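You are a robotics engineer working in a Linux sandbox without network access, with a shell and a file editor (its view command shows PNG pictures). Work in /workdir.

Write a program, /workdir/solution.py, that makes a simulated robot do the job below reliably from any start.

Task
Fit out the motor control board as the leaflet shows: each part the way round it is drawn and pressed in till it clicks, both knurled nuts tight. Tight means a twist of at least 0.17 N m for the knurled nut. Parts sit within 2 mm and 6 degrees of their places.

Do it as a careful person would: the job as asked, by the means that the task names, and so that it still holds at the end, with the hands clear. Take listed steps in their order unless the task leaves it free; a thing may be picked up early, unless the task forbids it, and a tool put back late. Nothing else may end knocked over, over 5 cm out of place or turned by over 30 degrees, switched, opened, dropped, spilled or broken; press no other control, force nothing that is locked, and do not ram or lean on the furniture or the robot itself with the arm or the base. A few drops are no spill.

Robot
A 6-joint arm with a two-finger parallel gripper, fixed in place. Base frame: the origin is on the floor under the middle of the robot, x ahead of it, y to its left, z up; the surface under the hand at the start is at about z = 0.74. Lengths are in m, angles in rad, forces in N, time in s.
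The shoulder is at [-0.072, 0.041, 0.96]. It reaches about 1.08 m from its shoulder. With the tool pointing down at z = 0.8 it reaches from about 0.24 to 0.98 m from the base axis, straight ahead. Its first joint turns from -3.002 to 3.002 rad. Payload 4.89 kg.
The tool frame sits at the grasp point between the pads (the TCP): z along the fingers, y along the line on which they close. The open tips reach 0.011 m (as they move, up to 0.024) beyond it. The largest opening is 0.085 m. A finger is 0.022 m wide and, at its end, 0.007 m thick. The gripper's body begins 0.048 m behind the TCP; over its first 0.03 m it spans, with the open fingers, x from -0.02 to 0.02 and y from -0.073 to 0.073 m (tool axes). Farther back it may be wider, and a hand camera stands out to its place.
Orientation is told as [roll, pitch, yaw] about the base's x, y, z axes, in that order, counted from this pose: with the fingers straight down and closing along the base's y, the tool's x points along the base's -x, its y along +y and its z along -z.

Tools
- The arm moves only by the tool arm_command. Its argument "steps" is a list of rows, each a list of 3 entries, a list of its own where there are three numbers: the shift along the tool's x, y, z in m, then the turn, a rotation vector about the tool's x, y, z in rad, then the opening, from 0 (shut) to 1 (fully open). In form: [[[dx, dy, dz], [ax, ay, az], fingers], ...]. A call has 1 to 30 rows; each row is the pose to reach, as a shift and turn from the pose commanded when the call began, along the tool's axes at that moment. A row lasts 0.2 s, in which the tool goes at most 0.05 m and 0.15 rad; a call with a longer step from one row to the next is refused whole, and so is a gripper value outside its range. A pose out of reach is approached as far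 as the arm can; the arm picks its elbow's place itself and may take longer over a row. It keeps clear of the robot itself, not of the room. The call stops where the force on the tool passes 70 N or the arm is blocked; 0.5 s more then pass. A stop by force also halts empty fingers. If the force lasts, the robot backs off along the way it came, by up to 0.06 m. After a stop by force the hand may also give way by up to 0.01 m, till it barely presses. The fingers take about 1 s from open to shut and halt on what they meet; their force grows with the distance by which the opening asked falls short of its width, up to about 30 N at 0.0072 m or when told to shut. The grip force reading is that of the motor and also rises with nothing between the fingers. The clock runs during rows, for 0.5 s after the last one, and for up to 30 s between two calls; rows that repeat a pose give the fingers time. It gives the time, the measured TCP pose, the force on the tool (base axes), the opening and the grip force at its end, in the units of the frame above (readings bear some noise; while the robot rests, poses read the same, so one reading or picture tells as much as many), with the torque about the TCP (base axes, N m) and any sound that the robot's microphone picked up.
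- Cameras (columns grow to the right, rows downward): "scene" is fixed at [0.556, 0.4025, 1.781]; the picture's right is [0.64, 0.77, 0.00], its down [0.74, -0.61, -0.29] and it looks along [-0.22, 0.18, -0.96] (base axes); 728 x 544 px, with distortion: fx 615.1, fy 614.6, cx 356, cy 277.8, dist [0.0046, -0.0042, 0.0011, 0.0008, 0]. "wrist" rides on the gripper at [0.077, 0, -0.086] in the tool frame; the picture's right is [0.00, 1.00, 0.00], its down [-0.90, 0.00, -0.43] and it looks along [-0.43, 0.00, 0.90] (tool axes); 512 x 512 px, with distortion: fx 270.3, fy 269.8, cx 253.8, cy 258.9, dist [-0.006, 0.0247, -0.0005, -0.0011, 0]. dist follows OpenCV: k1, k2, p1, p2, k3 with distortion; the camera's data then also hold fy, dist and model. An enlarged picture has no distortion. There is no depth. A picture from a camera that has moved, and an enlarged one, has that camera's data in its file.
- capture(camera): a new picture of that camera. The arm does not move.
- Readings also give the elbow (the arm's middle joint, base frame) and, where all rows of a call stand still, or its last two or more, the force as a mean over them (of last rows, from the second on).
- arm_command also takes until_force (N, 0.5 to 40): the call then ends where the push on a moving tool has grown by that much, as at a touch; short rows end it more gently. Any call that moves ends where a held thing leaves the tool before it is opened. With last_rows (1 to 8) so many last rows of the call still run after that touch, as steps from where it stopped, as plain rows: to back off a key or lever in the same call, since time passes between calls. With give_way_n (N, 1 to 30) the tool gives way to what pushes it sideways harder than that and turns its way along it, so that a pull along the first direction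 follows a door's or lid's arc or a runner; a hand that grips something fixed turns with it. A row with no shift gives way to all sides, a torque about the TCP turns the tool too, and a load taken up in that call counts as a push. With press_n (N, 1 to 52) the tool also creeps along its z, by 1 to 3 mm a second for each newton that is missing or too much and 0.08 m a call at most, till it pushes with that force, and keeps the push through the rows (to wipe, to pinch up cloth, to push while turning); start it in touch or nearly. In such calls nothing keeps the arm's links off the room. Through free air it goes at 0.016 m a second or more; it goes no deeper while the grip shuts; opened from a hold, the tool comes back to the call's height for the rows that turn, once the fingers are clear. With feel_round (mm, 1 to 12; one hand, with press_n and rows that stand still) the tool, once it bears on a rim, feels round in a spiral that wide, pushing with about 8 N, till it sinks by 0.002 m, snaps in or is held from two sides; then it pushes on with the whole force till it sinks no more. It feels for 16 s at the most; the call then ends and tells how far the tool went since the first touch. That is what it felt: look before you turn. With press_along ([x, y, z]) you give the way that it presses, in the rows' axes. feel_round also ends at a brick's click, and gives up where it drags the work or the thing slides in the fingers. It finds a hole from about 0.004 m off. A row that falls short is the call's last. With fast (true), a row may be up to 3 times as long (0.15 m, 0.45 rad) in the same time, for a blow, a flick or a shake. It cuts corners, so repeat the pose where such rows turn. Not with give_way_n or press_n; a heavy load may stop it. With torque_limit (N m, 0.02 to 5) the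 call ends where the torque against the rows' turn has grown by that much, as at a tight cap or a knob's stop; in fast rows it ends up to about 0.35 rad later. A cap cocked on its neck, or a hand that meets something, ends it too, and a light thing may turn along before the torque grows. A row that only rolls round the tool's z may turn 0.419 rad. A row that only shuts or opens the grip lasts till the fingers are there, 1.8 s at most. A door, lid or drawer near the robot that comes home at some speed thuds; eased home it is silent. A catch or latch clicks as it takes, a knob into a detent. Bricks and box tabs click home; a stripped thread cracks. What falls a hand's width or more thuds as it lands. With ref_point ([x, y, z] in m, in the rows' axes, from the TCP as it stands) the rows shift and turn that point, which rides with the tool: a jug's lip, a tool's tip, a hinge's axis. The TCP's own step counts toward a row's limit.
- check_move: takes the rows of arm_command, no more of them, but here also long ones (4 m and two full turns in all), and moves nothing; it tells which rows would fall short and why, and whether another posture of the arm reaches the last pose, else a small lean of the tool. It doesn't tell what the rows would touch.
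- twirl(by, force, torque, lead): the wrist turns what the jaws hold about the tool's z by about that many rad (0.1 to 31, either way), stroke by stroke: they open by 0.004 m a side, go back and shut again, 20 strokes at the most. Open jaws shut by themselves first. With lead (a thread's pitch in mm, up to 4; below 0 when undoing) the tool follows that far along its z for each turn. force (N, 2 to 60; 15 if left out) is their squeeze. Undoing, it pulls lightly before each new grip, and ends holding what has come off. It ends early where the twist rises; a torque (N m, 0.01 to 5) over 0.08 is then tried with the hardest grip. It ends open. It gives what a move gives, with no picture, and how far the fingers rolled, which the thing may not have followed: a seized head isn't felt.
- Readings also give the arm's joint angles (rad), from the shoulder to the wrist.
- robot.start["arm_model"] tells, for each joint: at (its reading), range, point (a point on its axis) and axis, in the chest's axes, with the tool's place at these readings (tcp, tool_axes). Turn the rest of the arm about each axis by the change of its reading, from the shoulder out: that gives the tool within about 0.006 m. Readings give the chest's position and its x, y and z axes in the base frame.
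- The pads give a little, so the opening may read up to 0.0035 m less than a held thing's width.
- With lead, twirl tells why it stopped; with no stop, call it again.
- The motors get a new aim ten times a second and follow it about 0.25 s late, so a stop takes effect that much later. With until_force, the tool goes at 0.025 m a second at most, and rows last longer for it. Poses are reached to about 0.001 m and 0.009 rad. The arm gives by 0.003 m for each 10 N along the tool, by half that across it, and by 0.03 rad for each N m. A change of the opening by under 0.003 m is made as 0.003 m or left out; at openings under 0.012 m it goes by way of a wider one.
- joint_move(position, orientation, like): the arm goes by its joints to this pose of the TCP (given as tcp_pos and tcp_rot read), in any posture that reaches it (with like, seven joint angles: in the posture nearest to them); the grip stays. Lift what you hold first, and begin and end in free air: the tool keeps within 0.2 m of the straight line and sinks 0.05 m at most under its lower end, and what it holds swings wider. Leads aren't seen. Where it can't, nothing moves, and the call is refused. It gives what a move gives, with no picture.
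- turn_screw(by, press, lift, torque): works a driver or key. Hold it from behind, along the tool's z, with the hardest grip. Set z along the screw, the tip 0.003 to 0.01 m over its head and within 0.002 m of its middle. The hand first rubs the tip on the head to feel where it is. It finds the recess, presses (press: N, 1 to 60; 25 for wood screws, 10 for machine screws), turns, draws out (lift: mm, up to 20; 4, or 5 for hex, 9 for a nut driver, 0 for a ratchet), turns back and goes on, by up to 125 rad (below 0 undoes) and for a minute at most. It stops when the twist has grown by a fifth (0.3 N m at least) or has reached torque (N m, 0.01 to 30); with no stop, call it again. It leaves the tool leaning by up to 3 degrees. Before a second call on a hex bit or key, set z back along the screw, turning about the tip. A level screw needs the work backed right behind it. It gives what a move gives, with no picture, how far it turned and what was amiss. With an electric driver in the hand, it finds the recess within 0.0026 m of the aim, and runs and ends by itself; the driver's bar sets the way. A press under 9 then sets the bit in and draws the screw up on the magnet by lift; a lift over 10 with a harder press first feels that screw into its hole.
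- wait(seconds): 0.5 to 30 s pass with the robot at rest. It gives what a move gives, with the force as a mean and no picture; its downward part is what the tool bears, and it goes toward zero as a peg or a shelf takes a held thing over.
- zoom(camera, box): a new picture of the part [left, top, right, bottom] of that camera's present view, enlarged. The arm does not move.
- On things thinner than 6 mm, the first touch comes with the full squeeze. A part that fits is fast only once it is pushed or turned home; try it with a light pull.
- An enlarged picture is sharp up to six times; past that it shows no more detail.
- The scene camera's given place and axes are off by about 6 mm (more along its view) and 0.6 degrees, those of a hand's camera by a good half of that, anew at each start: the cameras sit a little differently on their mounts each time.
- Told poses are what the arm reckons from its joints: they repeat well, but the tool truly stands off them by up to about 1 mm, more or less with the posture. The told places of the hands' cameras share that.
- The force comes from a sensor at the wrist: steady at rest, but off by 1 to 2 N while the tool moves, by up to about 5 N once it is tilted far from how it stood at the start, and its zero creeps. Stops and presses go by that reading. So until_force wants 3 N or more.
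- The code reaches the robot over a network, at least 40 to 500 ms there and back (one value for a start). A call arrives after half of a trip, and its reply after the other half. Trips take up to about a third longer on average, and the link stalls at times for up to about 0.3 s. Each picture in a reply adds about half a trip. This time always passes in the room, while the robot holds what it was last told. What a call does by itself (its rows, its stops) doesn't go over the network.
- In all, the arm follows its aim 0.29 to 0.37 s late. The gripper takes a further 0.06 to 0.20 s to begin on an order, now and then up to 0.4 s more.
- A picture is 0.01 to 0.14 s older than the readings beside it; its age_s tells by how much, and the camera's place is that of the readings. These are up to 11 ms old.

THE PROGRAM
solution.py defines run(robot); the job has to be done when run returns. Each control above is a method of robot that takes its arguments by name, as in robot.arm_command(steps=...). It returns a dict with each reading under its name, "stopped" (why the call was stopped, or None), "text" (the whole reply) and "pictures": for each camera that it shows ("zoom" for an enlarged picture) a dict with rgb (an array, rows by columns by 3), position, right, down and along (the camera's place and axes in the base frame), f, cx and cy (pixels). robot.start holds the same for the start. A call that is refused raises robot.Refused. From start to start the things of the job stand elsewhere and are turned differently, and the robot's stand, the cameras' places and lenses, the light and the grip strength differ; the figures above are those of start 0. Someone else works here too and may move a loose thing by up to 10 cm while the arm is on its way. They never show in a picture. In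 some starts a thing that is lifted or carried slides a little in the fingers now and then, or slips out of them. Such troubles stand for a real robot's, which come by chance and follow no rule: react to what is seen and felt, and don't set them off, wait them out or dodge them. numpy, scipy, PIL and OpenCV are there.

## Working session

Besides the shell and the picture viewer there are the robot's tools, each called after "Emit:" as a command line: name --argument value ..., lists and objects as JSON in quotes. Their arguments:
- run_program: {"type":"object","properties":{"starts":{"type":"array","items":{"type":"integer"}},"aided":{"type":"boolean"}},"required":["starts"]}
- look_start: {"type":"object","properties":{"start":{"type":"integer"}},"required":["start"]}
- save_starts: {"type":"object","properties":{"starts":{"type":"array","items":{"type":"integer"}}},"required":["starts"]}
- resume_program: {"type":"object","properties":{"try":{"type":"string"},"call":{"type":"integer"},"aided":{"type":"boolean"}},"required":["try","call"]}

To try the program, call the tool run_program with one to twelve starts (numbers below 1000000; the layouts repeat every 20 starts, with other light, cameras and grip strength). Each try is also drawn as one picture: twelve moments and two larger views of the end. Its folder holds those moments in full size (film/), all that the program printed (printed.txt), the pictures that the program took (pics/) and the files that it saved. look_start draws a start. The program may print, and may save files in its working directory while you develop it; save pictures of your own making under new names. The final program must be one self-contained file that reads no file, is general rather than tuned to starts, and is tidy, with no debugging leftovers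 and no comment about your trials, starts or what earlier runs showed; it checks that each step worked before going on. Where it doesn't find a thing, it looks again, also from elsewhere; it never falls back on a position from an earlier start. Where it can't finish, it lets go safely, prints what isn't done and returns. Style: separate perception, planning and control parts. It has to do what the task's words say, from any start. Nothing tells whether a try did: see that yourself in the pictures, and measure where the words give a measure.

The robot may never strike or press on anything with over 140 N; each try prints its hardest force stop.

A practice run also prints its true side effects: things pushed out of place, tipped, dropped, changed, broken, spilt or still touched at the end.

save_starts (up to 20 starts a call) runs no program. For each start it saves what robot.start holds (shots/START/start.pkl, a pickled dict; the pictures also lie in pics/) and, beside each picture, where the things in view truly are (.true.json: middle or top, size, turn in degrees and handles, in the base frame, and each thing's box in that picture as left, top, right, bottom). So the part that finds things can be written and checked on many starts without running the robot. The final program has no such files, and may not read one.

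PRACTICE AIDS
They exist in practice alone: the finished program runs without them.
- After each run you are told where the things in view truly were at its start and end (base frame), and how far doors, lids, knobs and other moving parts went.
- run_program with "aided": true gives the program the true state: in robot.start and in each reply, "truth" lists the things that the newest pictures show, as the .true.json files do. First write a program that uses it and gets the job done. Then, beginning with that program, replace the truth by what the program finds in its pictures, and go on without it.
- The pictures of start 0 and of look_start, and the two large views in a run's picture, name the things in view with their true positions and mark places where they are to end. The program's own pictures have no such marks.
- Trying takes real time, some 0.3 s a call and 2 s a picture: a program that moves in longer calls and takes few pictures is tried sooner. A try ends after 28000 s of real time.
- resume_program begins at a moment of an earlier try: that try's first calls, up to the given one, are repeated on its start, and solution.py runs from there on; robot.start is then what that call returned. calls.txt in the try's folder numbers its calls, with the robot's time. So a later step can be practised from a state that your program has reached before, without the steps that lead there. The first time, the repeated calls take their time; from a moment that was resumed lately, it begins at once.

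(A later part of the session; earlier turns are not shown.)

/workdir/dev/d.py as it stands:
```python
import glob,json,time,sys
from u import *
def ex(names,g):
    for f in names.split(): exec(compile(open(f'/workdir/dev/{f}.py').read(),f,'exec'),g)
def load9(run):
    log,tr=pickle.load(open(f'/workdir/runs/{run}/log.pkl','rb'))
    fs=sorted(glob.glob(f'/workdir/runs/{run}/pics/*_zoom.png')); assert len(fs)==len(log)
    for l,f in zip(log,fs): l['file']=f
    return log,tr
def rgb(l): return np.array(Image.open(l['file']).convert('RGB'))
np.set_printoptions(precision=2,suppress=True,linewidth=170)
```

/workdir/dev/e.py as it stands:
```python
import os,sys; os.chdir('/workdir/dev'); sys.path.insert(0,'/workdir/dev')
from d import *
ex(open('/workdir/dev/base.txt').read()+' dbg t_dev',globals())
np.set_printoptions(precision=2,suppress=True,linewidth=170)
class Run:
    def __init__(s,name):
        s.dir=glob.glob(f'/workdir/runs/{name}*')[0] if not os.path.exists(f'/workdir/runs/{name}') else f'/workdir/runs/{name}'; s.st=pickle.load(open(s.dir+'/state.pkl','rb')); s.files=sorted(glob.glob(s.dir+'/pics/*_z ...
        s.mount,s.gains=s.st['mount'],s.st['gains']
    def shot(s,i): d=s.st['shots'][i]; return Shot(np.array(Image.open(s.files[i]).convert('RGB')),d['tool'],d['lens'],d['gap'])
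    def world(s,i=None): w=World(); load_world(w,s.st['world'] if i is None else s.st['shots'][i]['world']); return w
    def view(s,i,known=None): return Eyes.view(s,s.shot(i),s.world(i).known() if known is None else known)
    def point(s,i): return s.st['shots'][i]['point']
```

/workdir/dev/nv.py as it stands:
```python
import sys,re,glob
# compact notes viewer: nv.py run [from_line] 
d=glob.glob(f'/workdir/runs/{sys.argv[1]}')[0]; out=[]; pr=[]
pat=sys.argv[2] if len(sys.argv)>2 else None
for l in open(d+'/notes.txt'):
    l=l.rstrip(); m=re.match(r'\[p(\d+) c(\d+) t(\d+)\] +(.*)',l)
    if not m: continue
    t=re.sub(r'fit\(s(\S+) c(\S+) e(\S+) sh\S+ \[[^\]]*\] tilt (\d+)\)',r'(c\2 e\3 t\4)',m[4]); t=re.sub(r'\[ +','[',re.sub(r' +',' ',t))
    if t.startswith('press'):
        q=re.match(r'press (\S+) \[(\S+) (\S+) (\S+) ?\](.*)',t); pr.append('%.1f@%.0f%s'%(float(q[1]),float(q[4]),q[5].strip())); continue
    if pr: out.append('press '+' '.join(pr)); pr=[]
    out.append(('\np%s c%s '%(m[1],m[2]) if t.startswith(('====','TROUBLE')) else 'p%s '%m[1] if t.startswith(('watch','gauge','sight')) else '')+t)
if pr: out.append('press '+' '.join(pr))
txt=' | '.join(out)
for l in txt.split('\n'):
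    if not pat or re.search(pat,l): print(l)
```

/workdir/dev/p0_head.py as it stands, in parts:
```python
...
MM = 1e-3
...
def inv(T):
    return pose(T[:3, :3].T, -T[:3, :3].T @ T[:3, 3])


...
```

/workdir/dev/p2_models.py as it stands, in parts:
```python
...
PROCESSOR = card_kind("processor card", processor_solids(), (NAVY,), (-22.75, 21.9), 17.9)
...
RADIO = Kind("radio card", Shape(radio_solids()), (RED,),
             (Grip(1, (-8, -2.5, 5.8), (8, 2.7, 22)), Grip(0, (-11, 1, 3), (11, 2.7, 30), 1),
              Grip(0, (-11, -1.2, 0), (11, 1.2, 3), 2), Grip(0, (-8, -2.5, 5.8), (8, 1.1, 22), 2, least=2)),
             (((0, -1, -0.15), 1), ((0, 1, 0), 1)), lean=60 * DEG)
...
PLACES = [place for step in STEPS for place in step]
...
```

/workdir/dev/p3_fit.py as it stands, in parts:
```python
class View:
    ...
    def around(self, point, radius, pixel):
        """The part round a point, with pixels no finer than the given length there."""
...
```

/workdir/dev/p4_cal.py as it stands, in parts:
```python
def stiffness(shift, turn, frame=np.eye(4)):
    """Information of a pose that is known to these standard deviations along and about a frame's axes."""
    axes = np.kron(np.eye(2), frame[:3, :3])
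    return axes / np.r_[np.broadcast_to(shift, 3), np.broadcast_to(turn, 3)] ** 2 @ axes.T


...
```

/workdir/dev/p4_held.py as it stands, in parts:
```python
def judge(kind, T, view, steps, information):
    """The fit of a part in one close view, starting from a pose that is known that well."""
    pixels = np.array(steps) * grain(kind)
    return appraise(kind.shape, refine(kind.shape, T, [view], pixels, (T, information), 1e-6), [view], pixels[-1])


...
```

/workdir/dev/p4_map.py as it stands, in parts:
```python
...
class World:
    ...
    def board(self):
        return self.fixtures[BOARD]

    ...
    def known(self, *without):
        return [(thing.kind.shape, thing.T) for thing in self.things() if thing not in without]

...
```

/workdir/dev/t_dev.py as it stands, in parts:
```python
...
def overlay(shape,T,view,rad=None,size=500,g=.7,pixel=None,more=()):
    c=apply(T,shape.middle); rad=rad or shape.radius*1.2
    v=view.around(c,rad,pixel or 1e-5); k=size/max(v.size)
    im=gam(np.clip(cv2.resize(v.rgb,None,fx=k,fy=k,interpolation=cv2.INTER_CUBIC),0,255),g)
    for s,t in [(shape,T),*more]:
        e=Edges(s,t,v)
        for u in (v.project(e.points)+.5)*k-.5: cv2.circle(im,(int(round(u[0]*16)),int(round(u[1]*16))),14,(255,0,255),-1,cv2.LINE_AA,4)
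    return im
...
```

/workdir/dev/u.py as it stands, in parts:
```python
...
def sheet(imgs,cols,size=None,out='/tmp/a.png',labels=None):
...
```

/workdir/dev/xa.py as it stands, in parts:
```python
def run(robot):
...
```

```bash
cd /workdir/dev; python3 nv.py 017_start1 | sed -n '2,3p;9,10p;19,30p' | sed 's/ | steady ([^)]*)//g' | cut -c1-1900; sed -n '600,604p' ../runs/017_start1/texts.txt | cut -c1-260;  sed -n '603p' ../runs/017_start1/texts.txt | cut -c400-
```

```text
p0 c1 ==== 0 motor driver lean -40 50 left 0 False 12.00 22.00 9.20 | p1 sight (c2.48 e0.93 t90) [-0.3 -0.4 -0.7] 0.18 -3.57 | p2 sight (c2.15 e0.91 t90) [0.2 0.4 -0.2] 0.14 -3.53 | gripped 12.00 12.00 [0.7 -0.8 -0.9] slid (c2.17 e0.89 t90) | p3 watch [0.8 -0. -0.4] [-0.1 -0.1 0.3] slid (c1.55 e0.84 t0) | p4 watch [0. 0. 0.1] [0. 0.4 0. ] | down True 0.88 [0.2 -0.1 0.6] | 
p4 c18 ==== 0 motor driver lean 0 0 left -1 True 12.00 22.00 0.45 | p5 sight (c2.15 e0.90 t0) [-0.7 -0.8 0.6] 0.31 -3.44 | p6 sight (c2.30 e0.92 t0) [0.4 -0.2 0.1] 0.06 -3.28 | gripped 12.00 12.00 [-0. -0.2 0.5] | p7 watch [0.4 0. -0.2] [-0.2 0.1 -0.2] | p8 watch [-0. 0. 0.2] [-0.4 0.2 -0.6] | fixture (c2.70 e0.88 t0) [-0.2 -0.4 0.2] | p9 watch [0.2 -0. -0.3] [0.1 -0.1 0.2] | fixture (c2.81 e0.87 t0) [0.2 0.4 -0.2] | press 6.5@0 6.5@2 5.9@6 5.8@7 5.7@9 5.4@12 4.0@12 3.5@14 3.4@14 0.1@12snap | fixture (c2.55 e0.78 t0) [-0.2 0. 0.1] | p10 gauge (c2.04 e0.92 t0) [0.7 -0.1 0.8] | 
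p34 c173 ==== 3 motor driver lean -48 50 left 0 False 12.00 22.00 9.49 | p35 sight (c2.12 e0.94 t98) [0. -0.8 0.7] 0.33 -3.40 | p36 sight (c1.47 e0.91 t98) [0.1 -0.1 -0.2] 0.13 -3.07 | gripped 12.00 12.00 [-1.7 1.4 -0.9] slid (c1.78 e0.86 t98) | p37 watch [-0.1 -0.2 0.2] [1.2 0.1 0.2] slid (c1.78 e0.86 t0) | p38 watch [-0.1 -0. 0.2] [-0. -0.1 0.1] | down True 0.76 [0.3 0.3 0.8] | 
p38 c190 ==== 3 motor driver lean 0 -0 left -1 True 12.00 22.00 0.52 | p39 sight (c2.17 e0.90 t0) [0. -0.6 0.6] 0.31 -3.47 | p40 sight (c2.26 e0.91 t0) [0.1 0.1 0.2] 0.05 -3.16 | gripped 12.00 12.00 [-0.2 -0.1 0.3] | p41 watch [0.5 -0. 0.1] [0.4 0. -0.2] | p42 watch [0. -0. -0.1] [0.1 0.2 0.1] | fixture (c2.69 e0.88 t0) [-0.3 -0.1 0. ] slid (c1.90 e0.89 t1) | p43 watch [0.2 -0. -0.1] [-0.2 -0.4 -0.5] | fixture (c2.75 e0.88 t0) [0.2 0.2 -0.1] | press 6.7@0 6.7@2 6.0@5 5.9@6 5.7@9 5.6@11 3.9@12 3.8@13 3.2@15 0.2@10snap | fixture (c2.63 e0.79 t0) [-0. -0. 0.1] | p44 gauge (c1.92 e0.89 t0) [0.6 0. 1. ] | 
p87 c460 ==== 8 radio card lean 0 0 left -1 True 5.20 15.20 0.28 | p88 sight (c1.34 e0.91 t0) [0.2 0.2 -0.2] 0.13 -6.21 | p89 sight (c1.46 e0.89 t0) [-0. -0.3 -0.1] 0.40 -5.80 | gripped 5.30 5.20 [0.7 -0.2 0.2] slid (c0.46 e0.87 t0) | p90 watch [-0.3 -0.1 -0.3] [-0.3 -0.4 -0.2] slid (c0.50 e0.82 t18) | p91 watch [0.1 0.1 0. ] [-0.4 0.1 -0.5] | fixture (c2.69 e0.83 t0) [0.1 0.2 0. ] slid (c0.20 e0.83 t1) | p92 watch [0. -0. 0.1] [0.2 -0.2 -0.1] | fixture (c2.66 e0.89 t0) [-0.1 0.1 -0.2] | press 6.3@-0 6.3@2 6.3@6 6.3@9 6.3@11 slid (c0.33 e0.85 t1) | p93 watch [-0. 0.1 0. ] [-0. 0.3 -0.2] | fixture (c2.65 e0.87 t0) [0.3 0. 0.3] slid (c0.22 e0.86 t0) | p94 watch [-0. -0. 0.1] [-0. -0.1 0.1] | fixture (c2.67 e0.88 t0) [-0.4 -0.2 -0.1] | press 6.1@0 5.8@3 5.8@7 5.8@10 5.8@12 slid (c0.37 e0.84 t1) | p95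 watch [-0. 0. -0.] [-0. 0.4 -0.1] | fixture (c2.64 e0.86 t0) [0.4 -0. 0.1] slid (c0.20 e0.84 t0) | p96 watch [-0. -0. 0.1] [0. -0. 0.3] | fixture (c2.65 e0.88 t0) [-0.1 0.1 -0.1] | press 6.0@0 6.0@2 6.0@5 5.8@9 5.8@12 slid (c0.36 e0.85 t2) | p97 watch [-0.1 0. -0. ] [0.1 -0.2 -0.1] | fixture (c2.66 e0.86 t0) [0.2 0. 0.1] slid (c0.25 e0.87 t0) | p98 watch [0. -0. 0.1] [0.1 0.1 0. ] | fixture (c2.67 e0.87 t0) [-0.2 -0. -0.2] | press 5.8@0 5.7@3 5.7@7 5.7@10 5.7@11 slid (c0.29 e0.82 t1) | p99 watch [-0.1 -0. 0.1] [-0.1 0. 0. ] | fixture (c2.67 e0.86 t0) [-0.1 0.1 -0.1] slid (c0.17 e0.85 t1) | p100 watch [-0. 0. 0.] [-0. 0. 0.] | fixture (c2.63 e0.89 t0) [0.3 0. 0.1] | press 6.1@0 6.1@3 6.1@7 6.1@9 6.0@11 | 
p100 c548 TROUBLE the socket was not found | down True 0.08 [0.1 0.1 0.4] | inspect [478. 395.7 757.8] 3 radio card (c2.81 e0.83 t95) | 
p103 c564 ==== 8 radio card lean -40 55 left 0 True 22.00 32.00 12.78 | p104 sight (c2.77 e0.80 t94) [1.2 0.5 -0.2] 1.67 -4.23 | p105 sight (c2.79 e0.90 t90) [-0.4 -0.3 -1.7] 3.25 -8.11 | graze False [0. 0. -2.] | gripped 22.10 22.00 [-0.5 -0.4 1.7] | p106 watch [0.6 0. -0.6] [-0.1 0.8 0.1] slid (c2.86 e0.85 t1) | p107 watch [-0.1 0.1 0. ] [-0.3 -0. -0.1] | fixture (c1.02 e0.85 t0) [2.4 -0.5 1. ] slid (c2.83 e0.89 t0) | p108 watch [0.1 -0. -0.1] [0. 0. -0.] | fixture (c0.25 e0.67 t0) [0.3 -0.2 -0.3] | press 5.7@0 5.4@2 2.5@0 1.6@-0 0.5@0 0.3@3 0.3@6 0.3@8 | p109 gauge (c2.84 e1.00 t0) [0.1 0.4 -0.4] | 
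p109 c595 ==== 8 radio card lean 0 -0 left -1 True 5.20 15.20 0.28 | p110 sight (c1.31 e0.95 t0) [1.6 -0.4 0.3] 0.16 -6.09 | p111 sight (c1.30 e0.94 t0) [0. -0.2 0.3] 0.29 -6.24 | gripped 5.30 5.20 [0.9 -0.8 0.2] | p112 watch [0.8 -0. 0.2] [-0.6 0.9 -0.9] slid (c0.51 e0.83 t1) | p113 watch [0.1 0.1 -0. ] [0.1 -0.1 -0. ] | fixture (c2.70 e0.83 t0) [-0.1 0.1 0.2] slid (c0.20 e0.87 t1) | p114 watch [0.1 -0. 0. ] [-0. -0.1 0. ] | fixture (c2.66 e0.88 t0) [0. -0.1 -0.2] | press 6.2@0 5.5@2 5.1@3 4.7@4 4.3@8 4.2@9 2.6@8 0.8@7snap | fixture (c2.63 e0.79 t0) [-0. -0.1 0.3] | p115 gauge (c1.36 e0.90 t1) [-0.4 -1.9 1.4] | press 1.0@0 0.9@2 0.8@4 -0.2@7 -0.4@8 -0.6@10 -0.7@13 -0.8@17 -0.9@19 -1.0@21 -1.1@23 -1.2@25 -1.3@30 -1.5@32 -1.6@34 | fixture (c2.42 e0.74 t0) [-0. 0.3 -0.3] | p116 gauge (c1.03 e0.81 t1) [-0.3 -1.8 -0.8] | 
p116 c653 ==== 9 processor card lean -0 0 left -1 True 12.00 22.00 0.49 | p117 sight (c1.70 e0.74 t1) [-0.8 0.8 0.4] 0.73 -3.53 | 
p117 c657 TROUBLE the part does not lie as it did | inspect [715.7 625.8 762.2] 3 processor card (c1.05 e0.70 t0) | 
p120 c664 ==== 9 processor card lean 0 -0 left -1 True 12.00 22.00 0.50 | p121 sight (c1.80 e0.76 t1) [-0.1 -1. 0.8] 0.59 -2.87 | p122 sight (c1.63 e0.78 t1) [0.3 -0.3 0. ] 0.25 -2.80 | gripped 12.00 12.00 [0.4 -0.4 0. ] slid (c1.80 e0.78 t0) | p123 watch [0.1 0. 1.1] [-0.2 -0.8 0.2] slid (c1.70 e0.77 t0) | p124 watch [0.2 -0. -0.1] [0. -0.1 -0. ] | fixture (c2.68 e0.81 t0) [-0. -0.4 -0.1] slid (c1.51 e0.79 t0) | p125 watch [0.2 0. -0.2] [-0.2 0.2 -0.1] | fixture (c2.70 e0.87 t0) [0. -0. -0.2] | press 7.2@-0 7.2@3 6.7@6 6.7@9 6.4@11 6.1@12 5.4@14 4.5@14 3.8@16 3.3@16 2.5@18 2.5@22 2.1@23 1.7@25 0.9@26 0.7@27 0.6@30 -0.7@31 | fixture (c2.65 e0.86 t0) [0.1 0.1 0.4] | p126 gauge (c1.31 e0.73 t8) [0.5 -0.1 3.3] | fixture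 (c2.05 e0.44 t0) [-0.2 0.1 -0.3] | p127 gauge (c1.72 e0.76 t7) [0.4 -0.2 3.2] | press 2.8@-0 2.8@2 2.7@6 2.7@9 2.7@11 2.6@13 2.6@17 2.5@19 2.5@21 2.5@24 2.4@27 2.4@29 2.4@32 2.4@34 2.3@38 2.3@40 2.1@42 1.9@44 -0.6@46snap | fixture (c2.14 e0.55 t0) [0.1 0.4 -0.1] | p128 gauge (c1.69 e0.87 t0) [-0.1 -0.9 1.1]
728 arm_command {} rows 3 | clock: 1333.0 / tcp_pos: [0.6003, 0.389, 0.8048] / tcp_rot: [0.014, -0.012, -0.007] / contact_force: [-0.7, -1.4, 37.5] / mean force: [-0.75, -1.42, 37.43] / wrist_torque: [0.25, 0.13, 0.0] / finger_gap: 0.0 / grasp_force: 23.9 / jo
729 arm_command {} rows 3 | clock: 1334.5 / tcp_pos: [0.6003, 0.389, 0.8048] / tcp_rot: [0.014, -0.012, -0.007] / contact_force: [-1.3, -1.8, 39.6] / mean force: [-1.35, -1.71, 39.66] / wrist_torque: [0.26, 0.14, 0.0] / finger_gap: 0.0 / grasp_force: 24.2 / jo
730 arm_command {} rows 3 | clock: 1336.0 / tcp_pos: [0.6001, 0.3891, 0.8046] / tcp_rot: [0.014, -0.012, -0.007] / contact_force: [-1.9, -2.2, 41.7] / mean force: [-1.89, -2.06, 41.87] / wrist_torque: [0.27, 0.15, -0.01] / finger_gap: 0.0 / grasp_force: 23.9 /
731 arm_command {} rows 3 | clock: 1337.5 / tcp_pos: [0.6001, 0.3891, 0.8044] / tcp_rot: [0.016, -0.012, -0.007] / contact_force: [-2.6, -2.2, 43.8] / mean force: [-2.41, -2.27, 43.76] / wrist_torque: [0.25, 0.14, -0.02] / finger_gap: 0.0 / grasp_force: 24.3 /
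732 arm_command {} rows 3 | clock: 1339.0 / tcp_pos: [0.6002, 0.3906, 0.8019] / tcp_rot: [0.014, -0.011, -0.005] / contact_force: [-1.2, -3.3, 4.8] / mean force: [-0.88, 0.8, 45.4] / wrist_torque: [0.1, 0.16, 0.0] / finger_gap: 0.0 / grasp_force: 24.4 / joint 
: [2.618, -3.491] / chest position: [-0.0009, -0.0004, 0.96] / chest axes: [[1.0, 0.0, 0.0009], [0.0, 1.0, 0.0006], [-0.0009, -0.0006, 1.0]]
```

```bash
cd /workdir/dev; cat > st2.py <<'E'
import sys,re,subprocess
for r in sys.argv[1:]:
    out={}
    for l in subprocess.run(['python3','nv.py',r],capture_output=True,text=True).stdout.split('\n'):
        m=re.search(r'==== (\d+) (\w+).*left -1',l)
        if not m or 'snap' not in l: continue
        g=re.findall(r'gauge \(c\S+ e(\S+) t(\d+)\) \[([^\]]*)\]',l); p=re.findall(r'press (\S+)@',l); f=re.findall(r'@(\d+)',l)
        out.setdefault(m[2],[]).append('%s n%d F%d (%s)'%(p[0],len(p),max(map(int,f)),g[-1][2] if g else ''))
    print(r); [print('  ',k,'; '.join(v)) for k,v in out.items()]
E
python3 st2.py 017_start1 017_start4 017_start7 017_start10; cat > /tmp/v.py <<'E'
exec(open('/workdir/dev/e.py').read())
r=Run('017_start1')
ims=[]
def fitted(i,kind,T):
    v=r.view(i); f=judge(kind,T,v,(4,2.5,1.5,1),stiffness(3*MM,.05)); return overlay(kind.shape,f.T,v,size=400)
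w=r.world(88); t=[t for t in w.loose if t.kind is RADIO][0]; held=inv(r.shot(88).tool)@t.T
ims.append(fitted(88,RADIO,t.T))
sh=r.shot(89); ims.append(gam(cv2.resize(r.view(89).rgb.clip(0,255),(400,400),interpolation=cv2.INTER_AREA),.7))
v=r.view(91); ims.append(gam(cv2.resize(v.around(r.point(91),.022,1e-5).rgb.clip(0,255),(400,400)),.7))
w=r.world(103); t=[t for t in w.loose if t.kind is RADIO][0]
for i in (100,101,102,104): ims.append(fitted(i,RADIO,t.T))
ims.append(overlay(RADIO.shape,r.world(115).board.T@PLACES[8][1],r.view(114),size=400))
sheet([cv2.resize(i,(400,400)) for i in ims],4)
E
OMP_NUM_THREADS=1 python3 /tmp/v.py
```

```text
017_start1
   motor 6.5 n1 F14 (0.7 -0.1 0.8); 6.7 n1 F22 (0.6 0. 1.1); 6.9 n1 F15 (0.6 -0. 0.9); 6.7 n1 F15 (0.6 0. 1. )
   terminal 1.0 n1 F14 (0.2 -0.1 0.7); 7.6 n1 F17 (0.3 0. 0.9); 6.7 n2 F46 (0.2 -0.2 0.6); 2.3 n1 F17 (0.4 0.1 1. )
   radio 6.2 n2 F34 (-0.3 -1.8 -0.8)
   processor 7.2 n2 F46 (-0.1 -0.9 1.1)
017_start4
   motor 6.6 n3 F15 (-0.8 -0. 1.1); 6.7 n3 F15 (-1.1 -0.1 1.1); 6.9 n3 F15 (-1. -0. 1.); 6.5 n3 F15 (-0.9 -0.1 1.1)
   terminal 8.3 n1 F26 (0. 0.5 0.9); 1.9 n1 F17 (0.3 -0. 0.8); 4.2 n1 F15 (-0.2 -0.1 0.8); 2.2 n1 F16 (0.2 -0. 0.6)
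   radio 6.3 n1 F12 (-0. -2. -0.5)
   processor 6.5 n2 F45 (0.1 -0.9 0.9)
017_start7
   motor 6.9 n1 F16 (0.5 0. 0.5); 6.7 n1 F15 (0.5 0. 0.9); 6.4 n1 F15 (-0.7 0. 0.4); 6.5 n1 F15 (0.5 0. 1. )
   terminal 0.5 n1 F16 (-0.1 -0.3 0.6); 1.8 n1 F16 (-0.1 -0.1 0.4); 2.1 n1 F16 (0.3 0.1 0.9); 1.8 n1 F16 (-0. -0.1 0.3)
   radio 5.1 n1 F8 (-0.3 -1.9 0.8)
   processor 6.5 n2 F36 (-0. -1.1 0.6)
017_start10
   motor 5.8 n1 F14 (0.8 -0. 0.3); 6.1 n1 F14 (0.5 0. 0.5); 6.2 n1 F16 (0.7 0. 0.5); 6.6 n1 F14 (0.8 0. 0.6)
   terminal 0.9 n1 F17 (0.1 0. 0.1); 1.6 n1 F15 (-0.1 -0.1 0.3); 1.6 n1 F16 (-0. 0. 0.3); 1.2 n1 F16 (-0.1 0. 0.5)
   radio -2.7 n3 F28 (0.4 -1.7 -1.1)
   processor 6.7 n1 F23 (-0.4 0.1 1. )
```

View /tmp/a.png

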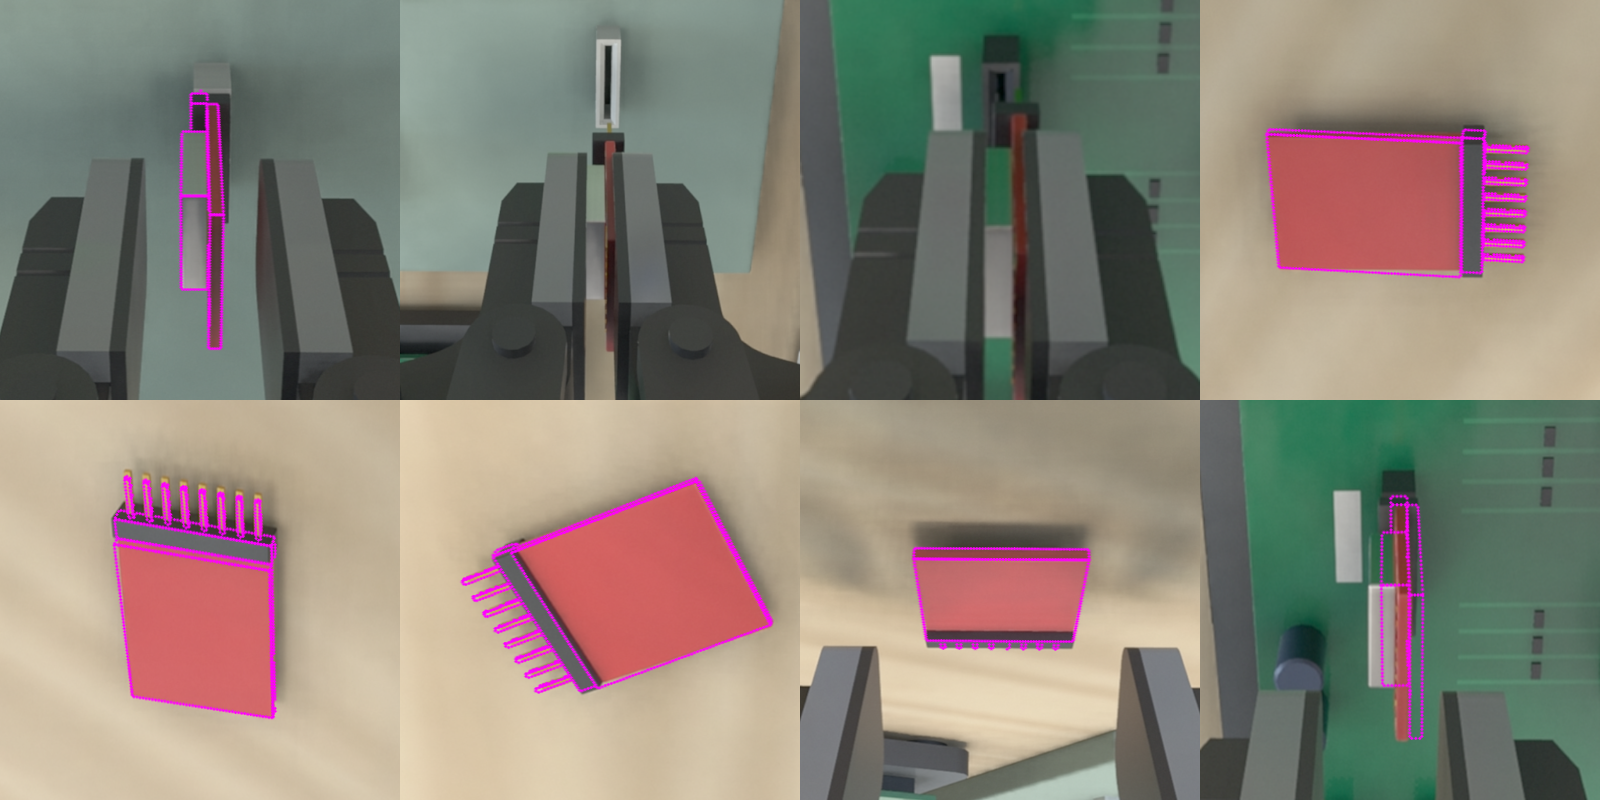

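```bash
cd /workdir/dev; cat > /tmp/v.py <<'E'
exec(open('/workdir/dev/e.py').read())
r=Run('017_start1'); r4=Run('017_start4')
ims=[]
def fitted(r,i,kind,T):
    v=r.view(i,r.world(i).known(*[t for t in r.world(i).loose])[:4]); f=judge(kind,T,v,(4,2.5,1.5,1),stiffness(3*MM,.05)); return overlay(kind.shape,f.T,v,size=530,rad=kind.shape.radius*.95)
t=[t for t in r.world(120).loose if t.kind is PROCESSOR][0]
ims+=[fitted(r,i,PROCESSOR,t.T) for i in (117,118,121)]
v=r.view(121); ims.append(gam(cv2.resize(v.around(t.middle,.022,1e-5).rgb.clip(0,255),(530,530),interpolation=cv2.INTER_CUBIC),.7))
r7=Run('017_start7'); t=[t for t in r7.world(125).loose if t.kind is PROCESSOR][0]
ims+=[fitted(r7,i,PROCESSOR,t.T) for i in (121,125)]
sheet([cv2.resize(i,(530,530)) for i in ims],3)
E
OMP_NUM_THREADS=1 python3 /tmp/v.py
```

```text
(no output)
```

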